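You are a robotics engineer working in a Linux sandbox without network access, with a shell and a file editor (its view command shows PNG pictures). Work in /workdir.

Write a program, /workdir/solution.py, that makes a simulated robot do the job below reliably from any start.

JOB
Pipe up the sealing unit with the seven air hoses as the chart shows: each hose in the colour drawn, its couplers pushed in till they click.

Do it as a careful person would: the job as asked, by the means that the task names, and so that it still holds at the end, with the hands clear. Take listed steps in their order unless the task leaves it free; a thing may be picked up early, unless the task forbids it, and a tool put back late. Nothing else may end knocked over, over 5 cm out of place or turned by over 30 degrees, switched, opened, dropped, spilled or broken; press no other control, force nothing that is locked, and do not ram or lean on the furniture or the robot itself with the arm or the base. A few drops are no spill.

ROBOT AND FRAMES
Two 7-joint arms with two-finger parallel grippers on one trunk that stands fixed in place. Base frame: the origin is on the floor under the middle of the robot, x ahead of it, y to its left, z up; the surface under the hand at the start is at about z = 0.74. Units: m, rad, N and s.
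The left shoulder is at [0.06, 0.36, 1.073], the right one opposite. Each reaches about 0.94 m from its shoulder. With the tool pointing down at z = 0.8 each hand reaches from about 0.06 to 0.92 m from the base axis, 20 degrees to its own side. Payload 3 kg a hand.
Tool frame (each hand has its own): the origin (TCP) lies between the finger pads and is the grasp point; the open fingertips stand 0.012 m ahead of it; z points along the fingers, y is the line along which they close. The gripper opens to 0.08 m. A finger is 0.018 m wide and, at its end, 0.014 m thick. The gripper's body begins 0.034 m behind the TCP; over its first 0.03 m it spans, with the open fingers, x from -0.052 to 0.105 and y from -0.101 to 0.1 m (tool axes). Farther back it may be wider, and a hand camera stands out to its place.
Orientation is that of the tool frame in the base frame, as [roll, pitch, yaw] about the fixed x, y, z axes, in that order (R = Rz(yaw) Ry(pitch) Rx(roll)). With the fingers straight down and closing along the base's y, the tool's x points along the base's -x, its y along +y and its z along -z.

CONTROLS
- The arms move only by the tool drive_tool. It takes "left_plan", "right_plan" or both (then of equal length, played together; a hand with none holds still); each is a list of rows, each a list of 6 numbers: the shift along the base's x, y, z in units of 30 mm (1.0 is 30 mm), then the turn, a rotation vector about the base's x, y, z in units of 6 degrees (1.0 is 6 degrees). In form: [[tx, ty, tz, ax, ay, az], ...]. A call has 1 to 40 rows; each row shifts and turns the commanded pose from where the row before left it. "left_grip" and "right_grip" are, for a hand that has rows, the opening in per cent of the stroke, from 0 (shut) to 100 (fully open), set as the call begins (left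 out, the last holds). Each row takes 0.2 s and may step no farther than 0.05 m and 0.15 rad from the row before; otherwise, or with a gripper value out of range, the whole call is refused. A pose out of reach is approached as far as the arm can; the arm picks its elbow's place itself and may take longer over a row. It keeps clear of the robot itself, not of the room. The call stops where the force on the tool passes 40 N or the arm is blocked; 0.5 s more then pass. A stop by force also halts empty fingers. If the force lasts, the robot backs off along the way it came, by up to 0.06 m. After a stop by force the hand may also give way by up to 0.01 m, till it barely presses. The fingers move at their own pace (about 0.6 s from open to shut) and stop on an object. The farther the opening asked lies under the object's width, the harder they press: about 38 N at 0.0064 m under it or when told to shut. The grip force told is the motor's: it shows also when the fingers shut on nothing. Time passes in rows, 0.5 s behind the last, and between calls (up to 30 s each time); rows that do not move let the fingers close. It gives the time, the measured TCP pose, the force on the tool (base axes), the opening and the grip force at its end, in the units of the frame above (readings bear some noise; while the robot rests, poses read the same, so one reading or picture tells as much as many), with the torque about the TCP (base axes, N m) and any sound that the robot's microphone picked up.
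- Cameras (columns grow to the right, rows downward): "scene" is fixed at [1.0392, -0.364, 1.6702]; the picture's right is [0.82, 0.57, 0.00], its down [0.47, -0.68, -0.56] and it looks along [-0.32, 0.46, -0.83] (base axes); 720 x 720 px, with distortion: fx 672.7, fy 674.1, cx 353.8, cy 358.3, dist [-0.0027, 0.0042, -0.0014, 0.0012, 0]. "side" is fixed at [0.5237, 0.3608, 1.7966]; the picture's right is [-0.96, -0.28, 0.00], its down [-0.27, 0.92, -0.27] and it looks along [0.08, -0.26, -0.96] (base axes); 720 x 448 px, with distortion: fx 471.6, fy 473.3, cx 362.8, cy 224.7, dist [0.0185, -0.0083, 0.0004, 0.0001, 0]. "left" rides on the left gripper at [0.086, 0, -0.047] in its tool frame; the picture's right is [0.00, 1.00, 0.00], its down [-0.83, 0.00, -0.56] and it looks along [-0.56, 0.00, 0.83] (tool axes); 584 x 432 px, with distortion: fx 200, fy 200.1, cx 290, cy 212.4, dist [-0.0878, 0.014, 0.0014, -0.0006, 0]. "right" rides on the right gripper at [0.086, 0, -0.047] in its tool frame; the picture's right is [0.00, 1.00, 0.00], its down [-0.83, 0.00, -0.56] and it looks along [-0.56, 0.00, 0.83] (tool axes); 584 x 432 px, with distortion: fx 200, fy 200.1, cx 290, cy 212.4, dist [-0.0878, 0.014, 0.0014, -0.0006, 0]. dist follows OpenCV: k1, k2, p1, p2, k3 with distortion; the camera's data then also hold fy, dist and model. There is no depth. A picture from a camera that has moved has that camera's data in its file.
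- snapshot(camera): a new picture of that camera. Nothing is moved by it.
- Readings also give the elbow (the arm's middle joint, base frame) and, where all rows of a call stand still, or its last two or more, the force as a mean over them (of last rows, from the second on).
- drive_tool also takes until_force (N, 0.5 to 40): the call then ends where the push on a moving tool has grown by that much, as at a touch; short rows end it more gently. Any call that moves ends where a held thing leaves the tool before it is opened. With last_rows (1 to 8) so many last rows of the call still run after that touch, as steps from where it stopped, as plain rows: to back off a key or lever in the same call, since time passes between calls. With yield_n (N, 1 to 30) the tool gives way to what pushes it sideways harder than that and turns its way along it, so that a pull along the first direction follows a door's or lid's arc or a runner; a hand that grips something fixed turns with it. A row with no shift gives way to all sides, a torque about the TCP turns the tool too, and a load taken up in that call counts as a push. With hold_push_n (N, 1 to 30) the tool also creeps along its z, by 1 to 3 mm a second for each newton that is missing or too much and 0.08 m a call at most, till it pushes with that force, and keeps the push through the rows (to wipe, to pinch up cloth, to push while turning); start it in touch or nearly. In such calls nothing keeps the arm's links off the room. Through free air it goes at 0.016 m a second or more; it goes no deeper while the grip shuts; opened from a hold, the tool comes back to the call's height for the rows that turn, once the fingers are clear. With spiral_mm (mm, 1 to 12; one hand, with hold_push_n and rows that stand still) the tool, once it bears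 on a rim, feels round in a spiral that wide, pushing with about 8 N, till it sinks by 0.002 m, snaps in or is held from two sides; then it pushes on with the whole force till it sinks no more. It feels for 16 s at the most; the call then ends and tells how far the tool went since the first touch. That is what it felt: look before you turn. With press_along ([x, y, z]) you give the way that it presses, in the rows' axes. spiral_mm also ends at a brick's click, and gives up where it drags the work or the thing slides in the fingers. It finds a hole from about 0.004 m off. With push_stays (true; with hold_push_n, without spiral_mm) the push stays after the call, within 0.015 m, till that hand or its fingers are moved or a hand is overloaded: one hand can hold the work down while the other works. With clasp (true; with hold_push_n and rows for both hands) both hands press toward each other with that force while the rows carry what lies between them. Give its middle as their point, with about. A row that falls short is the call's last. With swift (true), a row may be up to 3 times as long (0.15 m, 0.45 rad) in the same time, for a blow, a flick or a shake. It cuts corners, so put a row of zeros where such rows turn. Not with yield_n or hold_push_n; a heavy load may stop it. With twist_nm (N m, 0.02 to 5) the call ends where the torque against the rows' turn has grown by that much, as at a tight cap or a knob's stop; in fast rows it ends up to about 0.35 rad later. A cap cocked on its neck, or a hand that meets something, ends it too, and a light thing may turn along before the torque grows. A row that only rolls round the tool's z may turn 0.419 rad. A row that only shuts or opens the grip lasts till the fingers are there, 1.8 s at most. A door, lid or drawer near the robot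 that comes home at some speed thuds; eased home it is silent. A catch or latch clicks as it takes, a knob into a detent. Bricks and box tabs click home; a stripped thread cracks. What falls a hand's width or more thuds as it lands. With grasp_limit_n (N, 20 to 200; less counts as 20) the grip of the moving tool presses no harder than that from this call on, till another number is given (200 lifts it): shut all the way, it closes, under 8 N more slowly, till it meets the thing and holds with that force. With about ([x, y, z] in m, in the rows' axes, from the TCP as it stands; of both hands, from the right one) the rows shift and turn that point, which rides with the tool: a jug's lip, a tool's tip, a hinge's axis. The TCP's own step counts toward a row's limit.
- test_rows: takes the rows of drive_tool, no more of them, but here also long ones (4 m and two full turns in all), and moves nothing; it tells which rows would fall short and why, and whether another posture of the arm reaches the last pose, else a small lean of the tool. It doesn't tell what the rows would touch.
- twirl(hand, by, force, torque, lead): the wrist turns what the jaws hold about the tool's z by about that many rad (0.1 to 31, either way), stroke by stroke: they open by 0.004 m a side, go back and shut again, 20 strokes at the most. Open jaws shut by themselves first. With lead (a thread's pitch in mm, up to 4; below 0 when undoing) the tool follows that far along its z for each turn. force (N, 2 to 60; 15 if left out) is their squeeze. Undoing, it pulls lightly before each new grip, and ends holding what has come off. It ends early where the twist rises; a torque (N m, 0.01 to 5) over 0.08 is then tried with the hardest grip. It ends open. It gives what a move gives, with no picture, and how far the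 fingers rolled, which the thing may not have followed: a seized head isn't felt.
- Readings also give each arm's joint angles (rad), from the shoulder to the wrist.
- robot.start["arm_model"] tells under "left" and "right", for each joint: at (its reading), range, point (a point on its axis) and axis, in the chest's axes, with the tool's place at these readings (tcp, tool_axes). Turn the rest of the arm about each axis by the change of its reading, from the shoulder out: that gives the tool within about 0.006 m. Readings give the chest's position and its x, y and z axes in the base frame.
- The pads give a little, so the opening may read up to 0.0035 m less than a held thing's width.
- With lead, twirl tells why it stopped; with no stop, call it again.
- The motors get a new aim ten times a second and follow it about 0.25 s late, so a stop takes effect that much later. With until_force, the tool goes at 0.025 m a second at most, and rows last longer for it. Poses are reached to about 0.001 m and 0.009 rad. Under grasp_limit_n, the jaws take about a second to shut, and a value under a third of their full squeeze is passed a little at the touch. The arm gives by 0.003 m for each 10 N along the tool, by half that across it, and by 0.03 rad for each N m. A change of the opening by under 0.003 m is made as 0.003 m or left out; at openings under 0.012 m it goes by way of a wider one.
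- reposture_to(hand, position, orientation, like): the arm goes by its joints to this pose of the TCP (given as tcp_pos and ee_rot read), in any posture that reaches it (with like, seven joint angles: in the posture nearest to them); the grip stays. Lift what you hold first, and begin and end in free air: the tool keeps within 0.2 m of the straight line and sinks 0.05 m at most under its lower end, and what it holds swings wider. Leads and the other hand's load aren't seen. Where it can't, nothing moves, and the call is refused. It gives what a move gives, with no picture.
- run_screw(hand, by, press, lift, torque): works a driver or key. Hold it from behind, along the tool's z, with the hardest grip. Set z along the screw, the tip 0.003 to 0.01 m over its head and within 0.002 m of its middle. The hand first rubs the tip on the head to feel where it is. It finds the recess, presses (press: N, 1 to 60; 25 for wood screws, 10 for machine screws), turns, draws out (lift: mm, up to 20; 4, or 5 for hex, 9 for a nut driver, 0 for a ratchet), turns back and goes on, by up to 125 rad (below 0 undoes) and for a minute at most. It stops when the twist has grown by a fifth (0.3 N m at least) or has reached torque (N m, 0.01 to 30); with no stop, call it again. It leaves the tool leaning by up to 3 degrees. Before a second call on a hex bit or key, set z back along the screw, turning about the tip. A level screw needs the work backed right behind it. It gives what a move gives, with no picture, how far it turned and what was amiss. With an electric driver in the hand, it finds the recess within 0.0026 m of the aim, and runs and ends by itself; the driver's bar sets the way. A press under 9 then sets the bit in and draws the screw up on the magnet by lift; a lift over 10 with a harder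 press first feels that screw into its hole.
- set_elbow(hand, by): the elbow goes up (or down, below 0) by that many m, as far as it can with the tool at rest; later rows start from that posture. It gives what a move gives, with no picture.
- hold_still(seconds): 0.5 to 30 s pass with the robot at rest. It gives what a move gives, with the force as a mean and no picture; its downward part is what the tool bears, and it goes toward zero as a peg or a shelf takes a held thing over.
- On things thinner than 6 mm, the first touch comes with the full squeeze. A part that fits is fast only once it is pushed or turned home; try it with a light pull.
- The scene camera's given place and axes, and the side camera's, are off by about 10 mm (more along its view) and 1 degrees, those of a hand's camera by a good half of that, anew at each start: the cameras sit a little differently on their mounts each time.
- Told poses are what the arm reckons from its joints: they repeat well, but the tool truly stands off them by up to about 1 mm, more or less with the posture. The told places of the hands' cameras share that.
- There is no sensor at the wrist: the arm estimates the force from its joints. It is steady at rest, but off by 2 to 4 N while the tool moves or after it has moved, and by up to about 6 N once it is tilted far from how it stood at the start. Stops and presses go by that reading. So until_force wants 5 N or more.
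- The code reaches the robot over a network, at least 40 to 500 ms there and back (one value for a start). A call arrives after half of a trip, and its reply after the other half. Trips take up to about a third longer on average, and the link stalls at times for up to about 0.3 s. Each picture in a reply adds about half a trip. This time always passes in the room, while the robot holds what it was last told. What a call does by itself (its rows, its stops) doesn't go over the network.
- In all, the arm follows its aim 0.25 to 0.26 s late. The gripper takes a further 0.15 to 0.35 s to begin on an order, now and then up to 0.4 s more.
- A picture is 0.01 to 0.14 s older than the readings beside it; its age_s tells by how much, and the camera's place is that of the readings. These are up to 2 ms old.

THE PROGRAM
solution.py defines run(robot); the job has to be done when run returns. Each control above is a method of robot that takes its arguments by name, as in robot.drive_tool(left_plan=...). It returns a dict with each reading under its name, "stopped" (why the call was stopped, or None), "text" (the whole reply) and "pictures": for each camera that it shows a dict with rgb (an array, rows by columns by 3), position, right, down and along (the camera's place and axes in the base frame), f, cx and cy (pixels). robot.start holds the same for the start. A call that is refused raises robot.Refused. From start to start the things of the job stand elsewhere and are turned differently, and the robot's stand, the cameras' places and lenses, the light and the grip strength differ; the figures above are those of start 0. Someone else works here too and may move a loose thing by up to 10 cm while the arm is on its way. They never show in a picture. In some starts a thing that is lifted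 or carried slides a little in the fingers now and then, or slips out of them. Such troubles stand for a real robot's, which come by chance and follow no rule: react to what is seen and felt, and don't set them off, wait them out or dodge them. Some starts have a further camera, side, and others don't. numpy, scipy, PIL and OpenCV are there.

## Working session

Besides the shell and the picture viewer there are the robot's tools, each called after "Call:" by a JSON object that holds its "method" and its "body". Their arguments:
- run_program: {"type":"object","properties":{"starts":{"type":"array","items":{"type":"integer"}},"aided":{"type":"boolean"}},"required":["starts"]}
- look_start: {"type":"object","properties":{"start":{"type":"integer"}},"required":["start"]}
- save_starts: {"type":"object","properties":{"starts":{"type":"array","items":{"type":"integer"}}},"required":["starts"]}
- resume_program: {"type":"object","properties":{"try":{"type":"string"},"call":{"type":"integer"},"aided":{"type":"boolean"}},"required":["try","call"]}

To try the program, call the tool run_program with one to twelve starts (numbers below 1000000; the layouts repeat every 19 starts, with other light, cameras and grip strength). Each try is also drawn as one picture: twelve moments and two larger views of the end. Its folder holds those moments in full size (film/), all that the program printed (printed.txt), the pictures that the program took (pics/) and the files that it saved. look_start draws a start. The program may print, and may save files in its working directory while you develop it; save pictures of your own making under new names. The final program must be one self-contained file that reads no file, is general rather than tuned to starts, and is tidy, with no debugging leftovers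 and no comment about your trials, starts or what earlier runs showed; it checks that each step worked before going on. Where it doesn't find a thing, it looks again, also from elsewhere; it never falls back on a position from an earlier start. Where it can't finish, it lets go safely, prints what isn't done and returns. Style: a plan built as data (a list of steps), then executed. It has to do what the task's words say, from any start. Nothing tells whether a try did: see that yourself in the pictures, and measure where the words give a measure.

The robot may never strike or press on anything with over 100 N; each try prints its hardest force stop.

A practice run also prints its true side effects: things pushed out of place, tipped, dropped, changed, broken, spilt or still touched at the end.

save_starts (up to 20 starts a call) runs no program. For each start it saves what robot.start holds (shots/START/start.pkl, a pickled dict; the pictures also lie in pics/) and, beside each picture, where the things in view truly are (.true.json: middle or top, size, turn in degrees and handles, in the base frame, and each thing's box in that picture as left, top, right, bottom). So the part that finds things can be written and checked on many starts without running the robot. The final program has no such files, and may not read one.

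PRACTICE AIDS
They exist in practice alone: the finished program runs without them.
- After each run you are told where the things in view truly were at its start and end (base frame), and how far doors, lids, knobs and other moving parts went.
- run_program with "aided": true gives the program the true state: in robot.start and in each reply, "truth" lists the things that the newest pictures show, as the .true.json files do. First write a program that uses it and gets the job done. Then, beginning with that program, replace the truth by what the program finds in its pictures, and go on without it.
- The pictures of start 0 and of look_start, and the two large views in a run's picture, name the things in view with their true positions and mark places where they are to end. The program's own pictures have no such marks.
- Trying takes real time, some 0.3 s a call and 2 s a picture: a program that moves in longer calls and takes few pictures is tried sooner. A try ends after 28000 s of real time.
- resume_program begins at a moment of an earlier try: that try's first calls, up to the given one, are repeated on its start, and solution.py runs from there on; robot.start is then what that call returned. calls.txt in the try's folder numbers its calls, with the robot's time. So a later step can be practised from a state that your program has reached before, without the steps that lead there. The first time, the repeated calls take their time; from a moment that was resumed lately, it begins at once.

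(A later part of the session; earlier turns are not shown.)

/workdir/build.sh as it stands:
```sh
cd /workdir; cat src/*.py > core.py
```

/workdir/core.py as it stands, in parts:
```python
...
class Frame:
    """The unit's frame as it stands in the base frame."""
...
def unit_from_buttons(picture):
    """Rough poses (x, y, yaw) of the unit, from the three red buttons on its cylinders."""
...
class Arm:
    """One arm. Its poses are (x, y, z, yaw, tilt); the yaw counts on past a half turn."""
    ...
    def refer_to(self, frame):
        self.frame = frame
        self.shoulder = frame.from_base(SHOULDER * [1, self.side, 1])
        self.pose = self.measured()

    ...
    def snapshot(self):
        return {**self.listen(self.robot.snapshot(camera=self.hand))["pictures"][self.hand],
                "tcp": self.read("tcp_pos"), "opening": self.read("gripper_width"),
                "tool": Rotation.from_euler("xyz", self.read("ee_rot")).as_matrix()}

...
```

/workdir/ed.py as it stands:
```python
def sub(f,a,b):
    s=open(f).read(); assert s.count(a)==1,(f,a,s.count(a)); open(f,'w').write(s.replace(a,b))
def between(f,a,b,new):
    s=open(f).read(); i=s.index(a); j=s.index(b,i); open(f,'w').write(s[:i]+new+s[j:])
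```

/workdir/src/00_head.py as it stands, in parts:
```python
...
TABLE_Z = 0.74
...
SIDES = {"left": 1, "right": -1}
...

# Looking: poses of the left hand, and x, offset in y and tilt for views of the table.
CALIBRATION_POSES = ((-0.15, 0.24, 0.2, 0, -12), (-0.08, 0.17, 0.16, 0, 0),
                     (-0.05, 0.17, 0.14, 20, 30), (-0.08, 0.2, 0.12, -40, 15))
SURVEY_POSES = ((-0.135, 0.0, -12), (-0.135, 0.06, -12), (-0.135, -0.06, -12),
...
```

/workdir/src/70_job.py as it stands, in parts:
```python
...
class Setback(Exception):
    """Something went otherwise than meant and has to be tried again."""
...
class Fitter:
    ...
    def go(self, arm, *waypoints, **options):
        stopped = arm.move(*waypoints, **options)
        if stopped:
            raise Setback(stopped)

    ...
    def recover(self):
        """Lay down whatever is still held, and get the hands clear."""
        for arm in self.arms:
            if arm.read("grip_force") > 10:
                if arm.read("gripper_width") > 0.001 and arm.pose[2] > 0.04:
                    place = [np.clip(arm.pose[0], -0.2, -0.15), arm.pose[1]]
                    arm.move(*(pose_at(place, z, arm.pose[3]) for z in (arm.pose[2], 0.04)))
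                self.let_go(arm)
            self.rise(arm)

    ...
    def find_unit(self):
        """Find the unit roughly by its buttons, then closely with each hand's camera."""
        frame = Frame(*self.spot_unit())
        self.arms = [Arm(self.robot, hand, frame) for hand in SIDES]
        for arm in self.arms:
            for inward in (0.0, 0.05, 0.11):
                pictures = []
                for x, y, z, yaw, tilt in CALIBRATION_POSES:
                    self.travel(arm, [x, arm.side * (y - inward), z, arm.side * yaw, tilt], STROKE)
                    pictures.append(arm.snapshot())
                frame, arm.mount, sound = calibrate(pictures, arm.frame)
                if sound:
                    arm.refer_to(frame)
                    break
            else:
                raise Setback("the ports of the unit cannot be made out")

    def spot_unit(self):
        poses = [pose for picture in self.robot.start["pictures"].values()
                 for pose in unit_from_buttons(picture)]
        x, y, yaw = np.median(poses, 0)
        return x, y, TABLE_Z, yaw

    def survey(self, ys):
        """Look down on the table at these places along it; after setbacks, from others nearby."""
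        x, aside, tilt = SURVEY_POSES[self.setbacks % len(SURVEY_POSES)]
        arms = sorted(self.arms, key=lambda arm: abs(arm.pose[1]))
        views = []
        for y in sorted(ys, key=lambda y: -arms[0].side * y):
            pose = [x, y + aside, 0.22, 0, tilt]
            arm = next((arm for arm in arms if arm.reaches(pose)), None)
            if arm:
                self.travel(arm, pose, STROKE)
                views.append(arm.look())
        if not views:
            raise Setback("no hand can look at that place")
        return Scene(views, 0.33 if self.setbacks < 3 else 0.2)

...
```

```bash
cd /workdir; cat ed.py; cat res.py; cat ld.py; cat ins.py; cat mont.py; cat dev.py
```

```text
def sub(f,a,b):
    s=open(f).read(); assert s.count(a)==1,(f,a,s.count(a)); open(f,'w').write(s.replace(a,b))
def between(f,a,b,new):
    s=open(f).read(); i=s.index(a); j=s.index(b,i); open(f,'w').write(s[:i]+new+s[j:])
import sys,pickle; sys.path.insert(0,'/workdir')
import devrun, numpy as np
def resumed(robot,run,n,seconds,more=None):
    S=pickle.load(open(f'/workdir/runs/{run}/dbg/{n:03d}.state','rb'))
    if 'arm_model' not in robot.start: robot.start['arm_model']=pickle.load(open('/workdir/shots/0/start.pkl','rb'))['arm_model']
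    def hook(core,st,P):
        st['until']=S['t']+seconds
        def find(f):
            f.arms=[]
            for h,(fr,m,pose,snd) in zip(core.SIDES,S['arms']):
                a=core.Arm(robot,h,core.Frame(*fr)); a.mount=m; a.pose=pose; a.sounds=snd; a.pose=a.measured(); f.arms.append(a)
            f.plugged|=S['plugged']
            for s,(l,t) in zip(f.plan,S['plan']): s.landing,s.tries=l,t
            if more: more(f)
        core.Fitter.find_unit=find
    devrun.run(robot,hook)
from dev import *
import core,re,os
from core import *
np.set_printoptions(precision=3,suppress=True,linewidth=200)
def meta(run,n): return pickle.load(open(f'runs/{run}/dbg/{n:03d}.pkl','rb'))
def picfile(run,n):
    N=sorted(int(os.path.basename(f)[:-4]) for f in glob.glob(f'runs/{run}/dbg/*.pkl'))
    F=sorted((f for f in glob.glob(f'runs/{run}/pics/*.png') if ('left' in f or 'right' in f) and '/000_' not in f),key=lambda f:int(os.path.basename(f).split('_')[0]))
    assert len(F)==len(N),(len(F),len(N)); return F[N.index(n)]
def view(run,n):
    h,p,fr,m,pose,who=meta(run,n); p=dict(p); p['rgb']=np.ascontiguousarray(cv2.imread(picfile(run,n))[:,:,::-1])
    v=View(p,Frame(*fr),m); v.pose=pose; v.hand=h; return v
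def calls(run,key):
    return [n for n in sorted(int(os.path.basename(f)[:-4]) for f in glob.glob(f'runs/{run}/dbg/*.pkl')) if key in meta(run,n)[5]]
def line(run,n):
    return next((l for l in open(f'runs/{run}/out.txt') if f' c{n}]' in l),'')
import sys,re,glob,numpy as np
np.set_printoptions(precision=1,suppress=True,linewidth=200)
R=[]
for f in sorted(sum((glob.glob(f'runs/{a}_*/out.txt') for a in sys.argv[1:]),[])):
    prev=None;g=None
    for l in open(f):
        m=re.search(r'c(\d+)\]\s+\. (\w) (\d+) \[(.*?)\] err \[(.*?)\] F \[(.*?)\] w (\S+) (\S+)',l)
        if not m: continue
        p=np.array(m[4].split(),float)
        if m[3]=='1' and p[2]<0.025 and float(m[8])>10: g=p
        t=re.search(r'touch: \[(.*?)\]',l)
        if t: R.append([prev[2]*1e3-42-(g[2]*1e3-7),pe[1],prev[4]-g[4],*np.array(eval(t[1]))*1e3,(p[2]-prev[2])*1e3,p[4]-prev[4],p[0]*1e3,'snap' in l,int(f.split('start')[1].split('/')[0]),int(m[1])])
        prev=p; pe=np.array(m[5].split(),float)
R=np.array(R); print('aimz aimy dtilt wx wy wz dzfinal dtiltfinal xfinal snap start call'); print(len(R),np.median(R,0),'\n',R.std(0))
print(R[(np.abs(R[:,5]-.4)>.7)|(R[:,9]==0)|(np.abs(R[:,4])>.8)])
import sys, cv2, numpy as np
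def mont(ims, out, cols=2, scale=1.0, rot=False, labels=None):
    L=[]
    for i,im in enumerate(ims):
        lab=None
        if isinstance(im,str): lab=im.split('/')[-1]; im=cv2.imread(im)
        if labels: lab=labels[i]
        if rot: im=cv2.rotate(im,cv2.ROTATE_180)
        im=cv2.resize(im,None,fx=scale,fy=scale,interpolation=cv2.INTER_CUBIC if scale>=1 else cv2.INTER_AREA)
        if lab: cv2.putText(im,lab,(3,14),0,0.5,(0,0,255),1)
        L.append(im)
    h=max(i.shape[0] for i in L); w=max(i.shape[1] for i in L)
    rows=(len(L)+cols-1)//cols
    M=np.zeros((rows*h,cols*w,3),np.uint8)
    for k,i in enumerate(L): M[k//cols*h:k//cols*h+i.shape[0],k%cols*w:k%cols*w+i.shape[1]]=i
    cv2.imwrite(out,M)
if __name__=='__main__':
    out,cols,scale,rot=sys.argv[1:5]
    mont(sys.argv[5:],out,int(cols),float(scale),rot=='1')
import numpy as np, cv2, json, pickle, glob
from mont import mont
def loadpic(f):
    d=json.load(open(f.replace('.png','.json')))
    d={k:(np.array(v) if isinstance(v,list) else v) for k,v in d.items()}
    d['rgb']=np.ascontiguousarray(cv2.imread(f)[:,:,::-1]); return d
def zoom(im,x0,y0,x1,y1,s,grid=20):
    if isinstance(im,str): im=cv2.imread(im)
    o=cv2.resize(im[y0:y1,x0:x1],None,fx=s,fy=s,interpolation=cv2.INTER_CUBIC)
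    for x in range(-(-x0//grid)*grid,x1,grid):
        u=int((x-x0+.5)*s); cv2.line(o,(u,0),(u,8),(0,0,255)); cv2.putText(o,str(x),(u+2,18),0,0.4,(0,0,255))
    for y in range(-(-y0//grid)*grid,y1,grid):
        u=int((y-y0+.5)*s); cv2.line(o,(0,u),(8,u),(0,0,255)); cv2.putText(o,str(y),(10,u+4),0,0.4,(0,0,255))
    return o
def Kof(p): return np.array([[p['f'],0,p['cx']],[0,p['fy'],p['cy']],[0,0,1.]])
def Rof(p):
    U,_,V=np.linalg.svd(np.array([p['right'],p['down'],p['along']]).T); return U@V
def rays(p,uv):
    n=cv2.undistortPointsIter(np.array(uv,float).reshape(-1,1,2),Kof(p),p['dist'],None,None,(3,50,1e-9)).reshape(-1,2)
    d=np.c_[n,np.ones(len(n))]@Rof(p).T
    return d/np.linalg.norm(d,axis=1)[:,None]
def tri(os,ds):
    A=sum(np.eye(3)-np.outer(d,d) for d in ds); b=sum((np.eye(3)-np.outer(d,d))@o for o,d in zip(os,ds))
    return np.linalg.solve(A,b)
def proj(p,X,R=None,t=None):
    R=Rof(p) if R is None else R; t=p['position'] if t is None else t
    c=(np.asarray(X)-t)@R; x=c[...,0]/c[...,2]; y=c[...,1]/c[...,2]
    k1,k2,p1,p2,k3=p['dist']; r2=x*x+y*y; g=1+r2*(k1+r2*(k2+r2*k3))
    return np.stack([p['f']*(x*g+2*p1*x*y+p2*(r2+2*x*x))+p['cx'],p['fy']*(y*g+p1*(r2+2*y*y)+2*p2*x*y)+p['cy']],-1)
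def topimg(tv,layers=False):
    if layers:
        L=tv.layers; im=np.full(tv.seen.shape+(3,),200.)
        for n,c in (('steel',(255,0,255)),('black',(0,0,0)),('blue',(255,100,0)),('yellow',(0,200,255))):
            im+=L[n][...,None]*(np.array(c)-200.)
    else: im=tv.shades[...,::-1]*140
    im=np.clip(im*(0.5+0.5*tv.seen[...,None]),0,255).astype(np.uint8)
    return np.ascontiguousarray(im[::-1,::-1])
def tpx(p): 
    p=np.asarray(p); return (int(round(1279-(p[1]+0.64)*1000)),int(round(619-(p[0]+0.42)*1000)))
def drawc(im,cs,txt=True):
    for c in cs:
        d=np.array([np.cos(np.radians(c.yaw)),np.sin(np.radians(c.yaw)),0])
        cv2.line(im,tpx(c.place),tpx(c.place+0.04*d),(0,0,255),1,cv2.LINE_AA); cv2.circle(im,tpx(c.place),2,(0,255,0),-1)
        if txt: cv2.putText(im,'%.2f'%c.score,tpx(c.place+[0.012,0,0]),0,0.45,(0,0,200),1)
    return im
def sceneimg(sc,hoses=()):
    import core
    sl=np.array([core.distance(t.POINTS,t.view.origin)/t.view.origin[2]+9.0*~t.seen for t in sc.tops]).argmin(0)[::-1,::-1]
    im=np.ascontiguousarray(np.choose(sl[...,None],[topimg(t) for t in sc.tops]))
    cols=[(0,0,255),(0,255,0),(255,0,255),(0,140,255),(255,255,0),(255,255,255),(128,0,255),(0,255,255)]; done=[]
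    for h in hoses:
        if h.near in done: continue
        done+=[h.near,h.far]
        cv2.polylines(im,[np.array([tpx(p) for p in h.path])],False,cols[len(done)//2%8],1,cv2.LINE_AA)
        cv2.putText(im,'%.0f/%d%s'%(h.doubt,len(h.path)*4,'' if h.far else '?'),tpx(h.path[len(h.path)//2]),0,0.55,cols[len(done)//2%8],1)
    return drawc(im,sc.couplers)
```

```bash
cd /workdir; cat > e1.py <<'EOF'
from ed import *
J='src/70_job.py'; H='src/00_head.py'
between(J,'        frame = Frame(*self.spot_unit())','        for arm in self.arms:\n            for inward','''        self.arms = [Arm(self.robot, hand, Frame(z=TABLE_Z)) for hand in SIDES]
        self.spot_unit()
''')
between(J,'    def spot_unit(self):','    def survey(','''    def glances(self):
        """The first pictures, then new ones, each time with a hand in another place."""
        yield self.robot.start["pictures"].values()
        for (x, y, z, yaw, tilt), arm in itertools.product(SEARCH_POSES, self.arms):
            self.go(arm, [x, arm.side * y, z, arm.side * yaw, tilt])
            yield arm.snapshot(), self.robot.snapshot(camera="scene")["pictures"]["scene"]

    def spot_unit(self):
        for pictures in self.glances():
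            poses = [pose for picture in pictures for pose in unit_from_buttons(picture)]
            if poses:
                x, y, yaw = np.median(poses, 0)
                for arm in self.arms:
                    arm.refer_to(Frame(x, y, TABLE_Z, yaw))
                return
        raise Setback("the sealing unit is not in sight")

''')
sub(H,'''# Looking: poses of the left hand, and x, offset in y and tilt for views of the table.
CALIBRATION_POSES''','''# Looking: poses of the left hand, and x, offset in y and tilt for views of the table.
SEARCH_POSES = ((0.45, 0.4, 0.38, -40, 5), (0.45, 0.18, 0.38, 0, 0), (0.6, 0.25, 0.3, -20, -15))
CALIBRATION_POSES''')
EOF
python3 e1.py; sh build.sh; python3 -c "import core"; rm -f ABORT
```

```text
(no output)
```

Call:
{"method": "run_program", "body": {"starts": [38,39,41,43,44,45,50,56]}}

```text
start 38: the program ran to its end; ended at 981 s after 348 calls; force stops 0; side effects: none; picture: runs/017_start38/film.png
truly, at the start (base frame, m): black air hose middle [0.445, 0.377, 0.743]; black coupler middle [0.458, 0.251, 0.747], turned -164.0 degrees; black coupler middle [0.501, 0.264, 0.747], turned -164.0 degrees; blue air hose middle [0.616, -0.251, 0.743]; blue coupler middle [0.553, -0.141, 0.747], turned -169.0 degrees; blue coupler middle [0.595, -0.126, 0.747], turned 124.0 degrees; black air hose middle [0.716, 0.278, 0.743]; black coupler middle [0.681, 0.156, 0.747], turned 0.0 degrees; black coupler middle [0.726, 0.151, 0.747], turned 153.0 degrees; blue air hose middle [0.637, 0.373, 0.743]; blue coupler middle [0.576, 0.262, 0.747], turned 137.0 degrees; blue coupler middle [0.619, 0.248, 0.747], turned 136.0 degrees; yellow air hose middle [0.55, -0.108, 0.743]; yellow coupler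 middle [0.61, -0.014, 0.747], turned 147.0 degrees; yellow coupler middle [0.652, -0.029, 0.747], turned 130.0 degrees; black air hose middle [0.724, -0.274, 0.743]
truly, at the end (base frame, m): black air hose middle [0.644, 0.147, 0.766]; black coupler middle [0.748, 0.235, 0.782], turned -90.0 degrees; black coupler middle [0.748, 0.031, 0.782], turned -90.0 degrees; blue air hose middle [0.632, -0.106, 0.76]; blue coupler middle [0.748, -0.145, 0.782], turned -90.0 degrees; blue coupler middle [0.748, -0.09, 0.782], turned -95.0 degrees; black air hose middle [0.63, 0.139, 0.767]; black coupler middle [0.748, 0.145, 0.782], turned 90.0 degrees; black coupler middle [0.748, 0.091, 0.782], turned 88.0 degrees; blue air hose middle [0.636, 0.138, 0.766]; blue coupler middle [0.748, 0.18, 0.782], turned 90.0 degrees; blue coupler middle [0.748, 0.061, 0.782], turned -70.0 degrees; yellow air hose middle [0.643, -0.142, 0.774]; yellow coupler middle [0.748, -0.25, 0.782], turned -86.0 degrees; yellow coupler middle [0.748, -0.03, 0.782], turned 77.0 degrees; black air hose middle [0.629, -0.123, 0.762]
plugged 14

start 39: the program ran to its end; ended at 974 s after 349 calls; force stops 0; side effects: none; picture: runs/017_start39/film.png
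truly, at the start (base frame, m): black air hose middle [0.621, 0.304, 0.743]; black coupler middle [0.573, 0.187, 0.747], turned -4.0 degrees; black coupler middle [0.617, 0.178, 0.747], turned 144.0 degrees; blue air hose middle [0.467, -0.252, 0.743]; blue coupler middle [0.483, -0.126, 0.747], turned 146.0 degrees; blue coupler middle [0.526, -0.14, 0.747], turned 105.0 degrees; black air hose middle [0.605, 0.393, 0.745]; black coupler middle [0.658, 0.277, 0.747], turned 34.0 degrees; black coupler middle [0.694, 0.304, 0.747], turned -66.0 degrees; blue air hose middle [0.513, 0.413, 0.743]; blue coupler middle [0.54, 0.29, 0.747], turned 63.0 degrees; blue coupler middle [0.581, 0.306, 0.747], turned -172.0 degrees; yellow air hose middle [0.455, -0.044, 0.743]; yellow coupler middle [0.466, 0.082, 0.747], turned 27.0 degrees; yellow coupler middle [0.509, 0.07, 0.747], turned 137.0 degrees; black air hose middle [0.645, -0.213, 0.743]
truly, at the end (base frame, m): black air hose middle [0.631, 0.167, 0.76]; black coupler middle [0.747, 0.195, 0.782], turned -83.0 degrees; black coupler middle [0.747, 0.141, 0.782], turned 88.0 degrees; blue air hose middle [0.629, 0.167, 0.767]; blue coupler middle [0.748, 0.11, 0.782], turned -90.0 degrees; blue coupler middle [0.748, 0.23, 0.782], turned -82.0 degrees; black air hose middle [0.638, 0.174, 0.766]; black coupler middle [0.747, 0.285, 0.781], turned 108.0 degrees; black coupler middle [0.747, 0.081, 0.782], turned 93.0 degrees; blue air hose middle [0.652, 0.185, 0.767]; blue coupler middle [0.748, 0.32, 0.782], turned 90.0 degrees; blue coupler middle [0.748, 0.051, 0.782], turned -92.0 degrees; yellow air hose middle [0.639, -0.093, 0.767]; yellow coupler middle [0.748, -0.2, 0.782], turned -90.0 degrees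; yellow coupler middle [0.748, 0.02, 0.782], turned -101.0 degrees; black air hose middle [0.633, -0.082, 0.763]
plugged 14

start 41: the program ran to its end; ended at 780 s after 286 calls; force stops 0; side effects: none; picture: runs/017_start41/film.png
truly, at the start (base frame, m): black air hose middle [0.439, 0.418, 0.743]; black coupler middle [0.381, 0.305, 0.747], turned -10.0 degrees; black coupler middle [0.424, 0.292, 0.747], turned 146.0 degrees; blue air hose middle [0.499, -0.156, 0.744]; blue coupler middle [0.439, -0.046, 0.747], turned -163.0 degrees; blue coupler middle [0.481, -0.029, 0.747], turned -155.0 degrees; black air hose middle [0.492, 0.327, 0.747]; black coupler middle [0.527, 0.205, 0.747], turned 36.0 degrees; black coupler middle [0.566, 0.228, 0.747], turned 168.0 degrees; blue air hose middle [0.521, 0.467, 0.743]; blue coupler middle [0.466, 0.353, 0.747], turned 144.0 degrees; blue coupler middle [0.509, 0.341, 0.747], turned 139.0 degrees; yellow air hose middle [0.465, 0.001, 0.743]; yellow coupler middle [0.419, 0.119, 0.747], turned 116.0 degrees; yellow coupler middle [0.463, 0.127, 0.747], turned 167.0 degrees; black air hose middle [0.487, -0.271, 0.743]
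truly, at the end (base frame, m): black air hose middle [0.535, 0.239, 0.769]; black coupler middle [0.648, 0.335, 0.782], turned -91.0 degrees; black coupler middle [0.647, 0.131, 0.782], turned 62.0 degrees; blue air hose middle [0.549, 0.24, 0.779]; blue coupler middle [0.648, 0.1, 0.782], turned 104.0 degrees; blue coupler middle [0.648, 0.37, 0.782], turned 88.0 degrees; black air hose middle [0.529, 0.224, 0.757]; black coupler middle [0.647, 0.191, 0.782], turned 10.0 degrees; black coupler middle [0.648, 0.245, 0.782], turned 86.0 degrees; blue air hose middle [0.538, 0.234, 0.768]; blue coupler middle [0.648, 0.28, 0.782], turned -91.0 degrees; blue coupler middle [0.648, 0.161, 0.782], turned -83.0 degrees; yellow air hose middle [0.538, -0.037, 0.762]; yellow coupler middle [0.648, -0.15, 0.782], turned 109.0 degrees; yellow coupler middle [0.647, 0.069, 0.782], turned -88.0 degrees; black air hose middle [0.531, -0.017, 0.767]
plugged 14

start 43: the program ran to its end; ended at 1077 s after 335 calls; force stops 0; side effects: none; picture: runs/017_start43/film.png
truly, at the start (base frame, m): black air hose middle [0.395, 0.298, 0.742]; black coupler middle [0.428, 0.176, 0.747], turned -155.0 degrees; black coupler middle [0.469, 0.196, 0.747], turned -155.0 degrees; blue air hose middle [0.432, -0.398, 0.743]; blue coupler middle [0.434, -0.272, 0.747], turned 152.0 degrees; blue coupler middle [0.479, -0.281, 0.747], turned 109.0 degrees; black air hose middle [0.643, 0.339, 0.743]; black coupler middle [0.612, 0.22, 0.747], turned 20.0 degrees; black coupler middle [0.649, 0.21, 0.747], turned 85.0 degrees; blue air hose middle [0.572, 0.211, 0.743]; blue coupler middle [0.578, 0.085, 0.747], turned 158.0 degrees; blue coupler middle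 [0.622, 0.094, 0.747], turned -177.0 degrees; yellow air hose middle [0.455, -0.153, 0.743]; yellow coupler middle [0.425, -0.038, 0.747], turned -174.0 degrees; yellow coupler middle [0.468, -0.024, 0.747], turned 180.0 degrees; black air hose middle [0.629, -0.307, 0.743]
truly, at the end (base frame, m): black air hose middle [0.595, 0.098, 0.77]; black coupler middle [0.698, 0.185, 0.782], turned -90.0 degrees; black coupler middle [0.698, -0.019, 0.782], turned -82.0 degrees; blue air hose middle [0.611, -0.213, 0.764]; blue coupler middle [0.698, -0.195, 0.782], turned 93.0 degrees; blue coupler middle [0.698, -0.14, 0.782], turned -99.0 degrees; black air hose middle [0.582, 0.092, 0.768]; black coupler middle [0.698, 0.095, 0.782], turned 92.0 degrees; black coupler middle [0.698, 0.04, 0.782], turned -91.0 degrees; blue air hose middle [0.582, 0.072, 0.765]; blue coupler middle [0.698, 0.13, 0.782], turned 92.0 degrees; blue coupler middle [0.697, 0.011, 0.782], turned 88.0 degrees; yellow air hose middle [0.588, -0.194, 0.768]; yellow coupler middle [0.698, -0.3, 0.782], turned -89.0 degrees; yellow coupler middle [0.697, -0.08, 0.783], turned 116.0 degrees; black air hose middle [0.583, -0.163, 0.763]
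plugged 14

start 44: the program ran to its end; ended at 1084 s after 333 calls; force stops 0; side effects: none; picture: runs/017_start44/film.png
truly, at the start (base frame, m): black air hose middle [0.485, 0.323, 0.743]; black coupler middle [0.449, 0.201, 0.747], turned -1.0 degrees; black coupler middle [0.494, 0.196, 0.747], turned 153.0 degrees; blue air hose middle [0.479, -0.369, 0.743]; blue coupler middle [0.474, -0.257, 0.747], turned -173.0 degrees; blue coupler middle [0.518, -0.245, 0.747], turned 55.0 degrees; black air hose middle [0.715, 0.272, 0.743]; black coupler middle [0.621, 0.186, 0.747], turned -33.0 degrees; black coupler middle [0.656, 0.159, 0.747], turned 119.0 degrees; blue air hose middle [0.631, 0.123, 0.743]; blue coupler middle [0.634, 0.04, 0.747], turned 40.0 degrees; blue coupler middle [0.67, 0.013, 0.747], turned 133.0 degrees; yellow air hose middle [0.472, -0.097, 0.743]; yellow coupler middle [0.458, 0.028, 0.747], turned 123.0 degrees; yellow coupler middle [0.503, 0.025, 0.747], turned 150.0 degrees; black air hose middle [0.553, -0.522, 0.744]
truly, at the end (base frame, m): black air hose middle [0.588, 0.039, 0.766]; black coupler middle [0.698, 0.135, 0.782], turned -90.0 degrees; black coupler middle [0.697, -0.069, 0.782], turned 59.0 degrees; blue air hose middle [0.606, -0.183, 0.763]; blue coupler middle [0.698, -0.245, 0.782], turned -111.0 degrees; blue coupler middle [0.698, -0.191, 0.782], turned -83.0 degrees; black air hose middle [0.579, 0.036, 0.759]; black coupler middle [0.698, -0.009, 0.782], turned 72.0 degrees; black coupler middle [0.698, 0.046, 0.782], turned 152.0 degrees; blue air hose middle [0.6, 0.003, 0.762]; blue coupler middle [0.697, -0.039, 0.782], turned 87.0 degrees; blue coupler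 middle [0.698, 0.08, 0.782], turned 94.0 degrees; yellow air hose middle [0.589, -0.245, 0.764]; yellow coupler middle [0.698, -0.35, 0.782], turned -90.0 degrees; yellow coupler middle [0.697, -0.131, 0.782], turned -105.0 degrees; black air hose middle [0.581, -0.215, 0.769]
plugged 14

start 45: the program ran to its end; ended at 970 s after 343 calls; force stops 0; side effects: none; picture: runs/017_start45/film.png
truly, at the start (base frame, m): black air hose middle [0.553, 0.334, 0.743]; black coupler middle [0.584, 0.212, 0.747], turned 32.0 degrees; black coupler middle [0.627, 0.229, 0.747], turned -174.0 degrees; blue air hose middle [0.521, -0.203, 0.743]; blue coupler middle [0.468, -0.088, 0.747], turned 19.0 degrees; blue coupler middle [0.512, -0.076, 0.747], turned 173.0 degrees; black air hose middle [0.679, 0.437, 0.743]; black coupler middle [0.641, 0.316, 0.747], turned -1.0 degrees; black coupler middle [0.685, 0.31, 0.747], turned 152.0 degrees; blue air hose middle [0.501, 0.451, 0.744]; blue coupler middle [0.551, 0.339, 0.747], turned 22.0 degrees; blue coupler middle [0.589, 0.357, 0.747], turned 68.0 degrees; yellow air hose middle [0.485, 0.008, 0.743]; yellow coupler middle [0.486, 0.108, 0.747], turned -178.0 degrees; yellow coupler middle [0.53, 0.12, 0.747], turned -174.0 degrees; black air hose middle [0.701, -0.121, 0.743]
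truly, at the end (base frame, m): black air hose middle [0.626, 0.222, 0.761]; black coupler middle [0.748, 0.245, 0.782], turned 90.0 degrees; black coupler middle [0.748, 0.19, 0.782], turned -91.0 degrees; blue air hose middle [0.63, -0.014, 0.761]; blue coupler middle [0.748, -0.045, 0.782], turned -89.0 degrees; blue coupler middle [0.748, 0.01, 0.782], turned 90.0 degrees; black air hose middle [0.662, 0.237, 0.767]; black coupler middle [0.747, 0.335, 0.781], turned 111.0 degrees; black coupler middle [0.748, 0.13, 0.782], turned -87.0 degrees; blue air hose middle [0.645, 0.238, 0.769]; blue coupler middle [0.748, 0.1, 0.782], turned 90.0 degrees; blue coupler middle [0.748, 0.37, 0.782], turned 90.0 degrees; yellow air hose middle [0.652, -0.014, 0.765]; yellow coupler middle [0.748, 0.07, 0.782], turned 98.0 degrees; yellow coupler middle [0.748, -0.15, 0.782], turned 91.0 degrees; black air hose middle [0.639, -0.036, 0.765]
plugged 14

start 50: the program ran to its end; ended at 875 s after 312 calls; force stops 0; side effects: none; picture: runs/017_start50/film.png
truly, at the start (base frame, m): black air hose middle [0.451, 0.145, 0.743]; black coupler middle [0.457, 0.02, 0.747], turned 15.0 degrees; black coupler middle [0.501, 0.029, 0.747], turned -178.0 degrees; blue air hose middle [0.367, -0.4, 0.743]; blue coupler middle [0.368, -0.274, 0.747], turned 79.0 degrees; blue coupler middle [0.412, -0.282, 0.747], turned 120.0 degrees; black air hose middle [0.604, 0.26, 0.743]; black coupler middle [0.573, 0.137, 0.747], turned 2.0 degrees; black coupler middle [0.618, 0.134, 0.747], turned 155.0 degrees; blue air hose middle [0.379, 0.205, 0.743]; blue coupler middle [0.397, 0.079, 0.747], turned 165.0 degrees; blue coupler middle [0.44, 0.094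, 0.747], turned 54.0 degrees; yellow air hose middle [0.437, -0.196, 0.743]; yellow coupler middle [0.473, -0.099, 0.747], turned 168.0 degrees; yellow coupler middle [0.518, -0.099, 0.747], turned 166.0 degrees; black air hose middle [0.462, -0.335, 0.743]
truly, at the end (base frame, m): black air hose middle [0.534, 0.037, 0.771]; black coupler middle [0.648, 0.045, 0.782], turned -90.0 degrees; black coupler middle [0.648, -0.009, 0.782], turned -81.0 degrees; blue air hose middle [0.53, -0.204, 0.769]; blue coupler middle [0.648, -0.245, 0.782], turned -90.0 degrees; blue coupler middle [0.648, -0.19, 0.782], turned 90.0 degrees; black air hose middle [0.548, 0.053, 0.768]; black coupler middle [0.648, 0.135, 0.782], turned -90.0 degrees; black coupler middle [0.647, -0.069, 0.782], turned 80.0 degrees; blue air hose middle [0.564, 0.069, 0.774]; blue coupler middle [0.648, 0.08, 0.782], turned -88.0 degrees; blue coupler middle [0.648, -0.039, 0.782], turned -44.0 degrees; yellow air hose middle [0.548, -0.238, 0.776]; yellow coupler middle [0.648, -0.35, 0.782], turned -122.0 degrees; yellow coupler middle [0.647, -0.13, 0.783], turned 78.0 degrees; black air hose middle [0.535, -0.228, 0.766]
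plugged 14

start 56: the program ran to its end; ended at 1062 s after 369 calls; force stops 0; side effects: none; picture: runs/017_start56/film.png
truly, at the start (base frame, m): black air hose middle [0.626, 0.171, 0.743]; black coupler middle [0.535, 0.082, 0.747], turned -28.0 degrees; black coupler middle [0.571, 0.056, 0.747], turned 113.0 degrees; blue air hose middle [0.543, -0.277, 0.743]; blue coupler middle [0.51, -0.177, 0.747], turned -147.0 degrees; blue coupler middle [0.545, -0.149, 0.747], turned 60.0 degrees; black air hose middle [0.608, 0.31, 0.743]; black coupler middle [0.588, 0.185, 0.747], turned 8.0 degrees; black coupler middle [0.634, 0.185, 0.747], turned 149.0 degrees; blue air hose middle [0.421, 0.255, 0.743]; blue coupler middle [0.458, 0.134, 0.747], turned -170.0 degrees; blue coupler middle [0.498, 0.155, 0.747], turned -179.0 degrees; yellow air hose middle [0.489, -0.176, 0.743]; yellow coupler middle [0.475, -0.073, 0.747], turned -164.0 degrees; yellow coupler middle [0.514, -0.05, 0.747], turned 174.0 degrees; black air hose middle [0.634, -0.312, 0.743]
truly, at the end (base frame, m): black air hose middle [0.583, 0.087, 0.767]; black coupler middle [0.698, 0.095, 0.782], turned -91.0 degrees; black coupler middle [0.698, 0.041, 0.782], turned -87.0 degrees; blue air hose middle [0.586, -0.195, 0.758]; blue coupler middle [0.698, -0.195, 0.782], turned -90.0 degrees; blue coupler middle [0.698, -0.14, 0.782], turned 96.0 degrees; black air hose middle [0.585, 0.085, 0.758]; black coupler middle [0.697, -0.019, 0.782], turned -92.0 degrees; black coupler middle [0.698, 0.185, 0.782], turned 88.0 degrees; blue air hose middle [0.611, 0.101, 0.78]; blue coupler middle [0.697, 0.13, 0.783], turned 74.0 degrees; blue coupler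 middle [0.698, 0.01, 0.782], turned -81.0 degrees; yellow air hose middle [0.597, -0.195, 0.774]; yellow coupler middle [0.698, -0.3, 0.782], turned 106.0 degrees; yellow coupler middle [0.698, -0.08, 0.782], turned 93.0 degrees; black air hose middle [0.581, -0.177, 0.774]
plugged 14
```

```bash
cd /workdir; for s in 38 39 41 43 44 45 50 56; do echo == $s; grep -v '    \. ' runs/017_start$s/out.txt | grep -v clicked | grep -E "shift|trying|FEEL|END|not" ; done; python3 ins.py 017; python3 mont.py v/ends.jpg 2 0.8 0 runs/017_start*/dbg/end.jpg; grep -h -o "heard[^|]*" runs/017_*/out.txt | sed 's/[0-9.]\+/N/g' | sort | uniq -c
```

```text
== 38
[53s c25] MOVE l black shift 0 cost 0.29 hold 0.02 52 [-0.035  0.373 -4.449] -> [-0.17  0.09]
[493s c182] MOVE r blue shift 0 cost 1.48 hold 0.01 52 [-0.014 -0.455  3.651] -> [-0.2  -0.24]
[546s c202] MOVE r black shift 0 cost 1.94 hold 0.02 52 [-0.023 -0.365 18.841] -> [-0.2   0.24]
[660s c240] MOVE l black shift 1 cost 0.73 hold 0.12 10 [ -0.216   0.055 -80.   ] -> [-0.23  0.06]
[815s c293] trying again: the hose does not lie as it seemed to
[981s c348] END 14 cpu 240.22
== 39
[231s c80] MOVE r blue shift 1 cost 0.56 hold 0.09 10 [ -0.164  -0.087 -81.5  ] -> [-0.17 -0.06]
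[420s c151] trying again: the hose does not lie as it seemed to
[435s c158] MOVE r blue shift 0 cost 1.73 hold 0.05 52 [ -0.255  -0.332 -38.434] -> [-0.2  -0.24]
[508s c181] trying again: the hose does not lie as it seemed to
[714s c258] MOVE r blue shift 0 cost 1.66 hold 0.09 52 [ -0.257  -0.455 -31.267] -> [-0.17 -0.27]
[974s c349] END 14 cpu 239.12
== 41
[426s c162] MOVE r black shift 0 cost 3.90 hold 0.03 52 [-0.161 -0.46  26.111] -> [-0.26 -0.27]
[780s c286] END 14 cpu 192.1
== 43
[191s c63] MOVE l black shift 0 cost 0.13 hold 0.01 52 [-0.059  0.484 -6.016] -> [-0.17  0.27]
[581s c189] MOVE r blue shift 0 cost 1.80 hold 0.02 52 [-0.14  -0.346 18.204] -> [-0.14 -0.24]
[758s c243] MOVE r blue shift 0 cost 2.70 hold 0.01 52 [-0.081 -0.451 -4.555] -> [-0.2  -0.27]
[1077s c335] END 14 cpu 232.27
== 44
[416s c129] MOVE l blue shift 0 cost 2.16 hold 0.08 52 [ -0.146   0.265 -68.346] -> [-0.2   0.06]
[603s c183] MOVE l black shift 0 cost 1.76 hold 0.29 43 [ 0.07   0.416 68.304] -> [-0.23  0.18]
[902s c276] MOVE r blue shift 0 cost 2.10 hold 0.05 52 [ -0.136  -0.473 -14.217] -> [-0.2  -0.27]
[1084s c333] END 14 cpu 230.29
== 45
[249s c93] MOVE r black shift 0 cost 1.17 hold 0.07 49 [-0.045 -0.312  0.254] -> [-0.17 -0.12]
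[620s c220] MOVE l black shift 0 cost 1.99 hold 0.00 52 [-0.076  0.431  0.307] -> [-0.2  0.3]
[798s c280] trying again: the fingers closed to 14.8 mm
[814s c289] MOVE l blue shift 0 cost 3.89 hold 0.04 52 [ -0.226   0.039 -34.055] -> [-0.17  0.36]
[970s c343] END 14 cpu 249.37
== 50
[248s c93] MOVE l black shift 0 cost 0.80 hold 0.02 52 [ -0.045   0.452 -15.926] -> [-0.2   0.27]
[396s c148] MOVE r blue shift 0 cost 2.26 hold 0.00 52 [-0.089 -0.337 -0.846] -> [-0.14 -0.3 ]
[874s c312] END 14 cpu 214.25
== 56
[368s c128] MOVE l black shift 0 cost 1.99 hold 0.05 52 [ -0.072   0.412 -43.351] -> [-0.2   0.24]
[526s c182] MOVE r black shift 0 cost 2.32 hold 0.06 52 [ -0.075  -0.352 -11.365] -> [-0.23 -0.27]
[796s c274] trying again: no click at port 5
[838s c293] MOVE r blue shift 0 cost 1.45 hold 0.00 52 [-0.159 -0.418 -0.89 ] -> [-0.2  -0.27]
[891s c313] MOVE r blue shift 0 cost 3.47 hold 0.01 52 [-0.233 -0.478  1.173] -> [-0.17 -0.27]
[1062s c369] END 14 cpu 254.91
aimz aimy dtilt wx wy wz dzfinal dtiltfinal xfinal snap start call
119 [  0.4  -0.1   0.    7.7   0.    0.2  -0.2  -1.7 -15.8   1.   44.  173. ] 
 [ 0.4  0.4  1.1  0.9  0.2  0.7  0.8  0.5  1.3  0.2  5.7 93. ]
[[  0.2   0.2   0.3   4.   -0.4   2.9   2.9  -2.9 -20.5   0.   39.   72. ]
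 [  0.7   0.5  -0.1  10.3   0.   -4.3  -4.2  -1.5 -12.9   1.   39.  139. ]
 [  0.6   0.1  -0.1   7.7   0.1   1.3  -0.3  -3.  -16.8   1.   39.  200. ]
 [  0.1  -1.   -0.1   8.2  -1.1   0.8   1.   -3.4 -16.9   1.   39.  213. ]
 [  1.5   0.7  -0.3   7.9   0.2  -0.4  -1.6  -2.3 -15.    1.   39.  339. ]
 [  0.8   0.2   0.    7.3   0.1   1.1   0.2  -2.8 -17.2   1.   41.  153. ]
 [ -0.1  -1.1  -0.1   5.8  -0.7   0.    0.3  -1.1 -17.9   0.   43.   38. ]
 [  0.3  -0.    0.8   9.7  -0.1   1.3   0.5  -1.9 -14.    1.   43.   41. ]
 [  0.7  -0.3   0.1   7.9  -0.2   1.1   0.1  -2.9 -14.3   1.   43.  311. ]
 [  0.8   0.2  -0.1   5.8  -0.6   0.6  -0.1  -1.6 -17.3   0.   44.  251. ]
 [ -0.3  -0.5   0.    3.8  -0.3   1.9   2.2  -1.7 -18.5   0.   45.  195. ]
 [  0.6   0.2   0.3   3.    0.3   2.8   2.1  -2.2 -19.4   0.   50.  251. ]
 [  0.6   0.2   0.4   6.3  -0.4  -2.2  -3.3  -1.5 -19.5   0.   56.  263. ]
 [  1.   -0.3  -7.4   3.3  -0.1   0.4  -0.5  -0.6 -19.5   0.   56.  267. ]]
    112 heard: snap 
```

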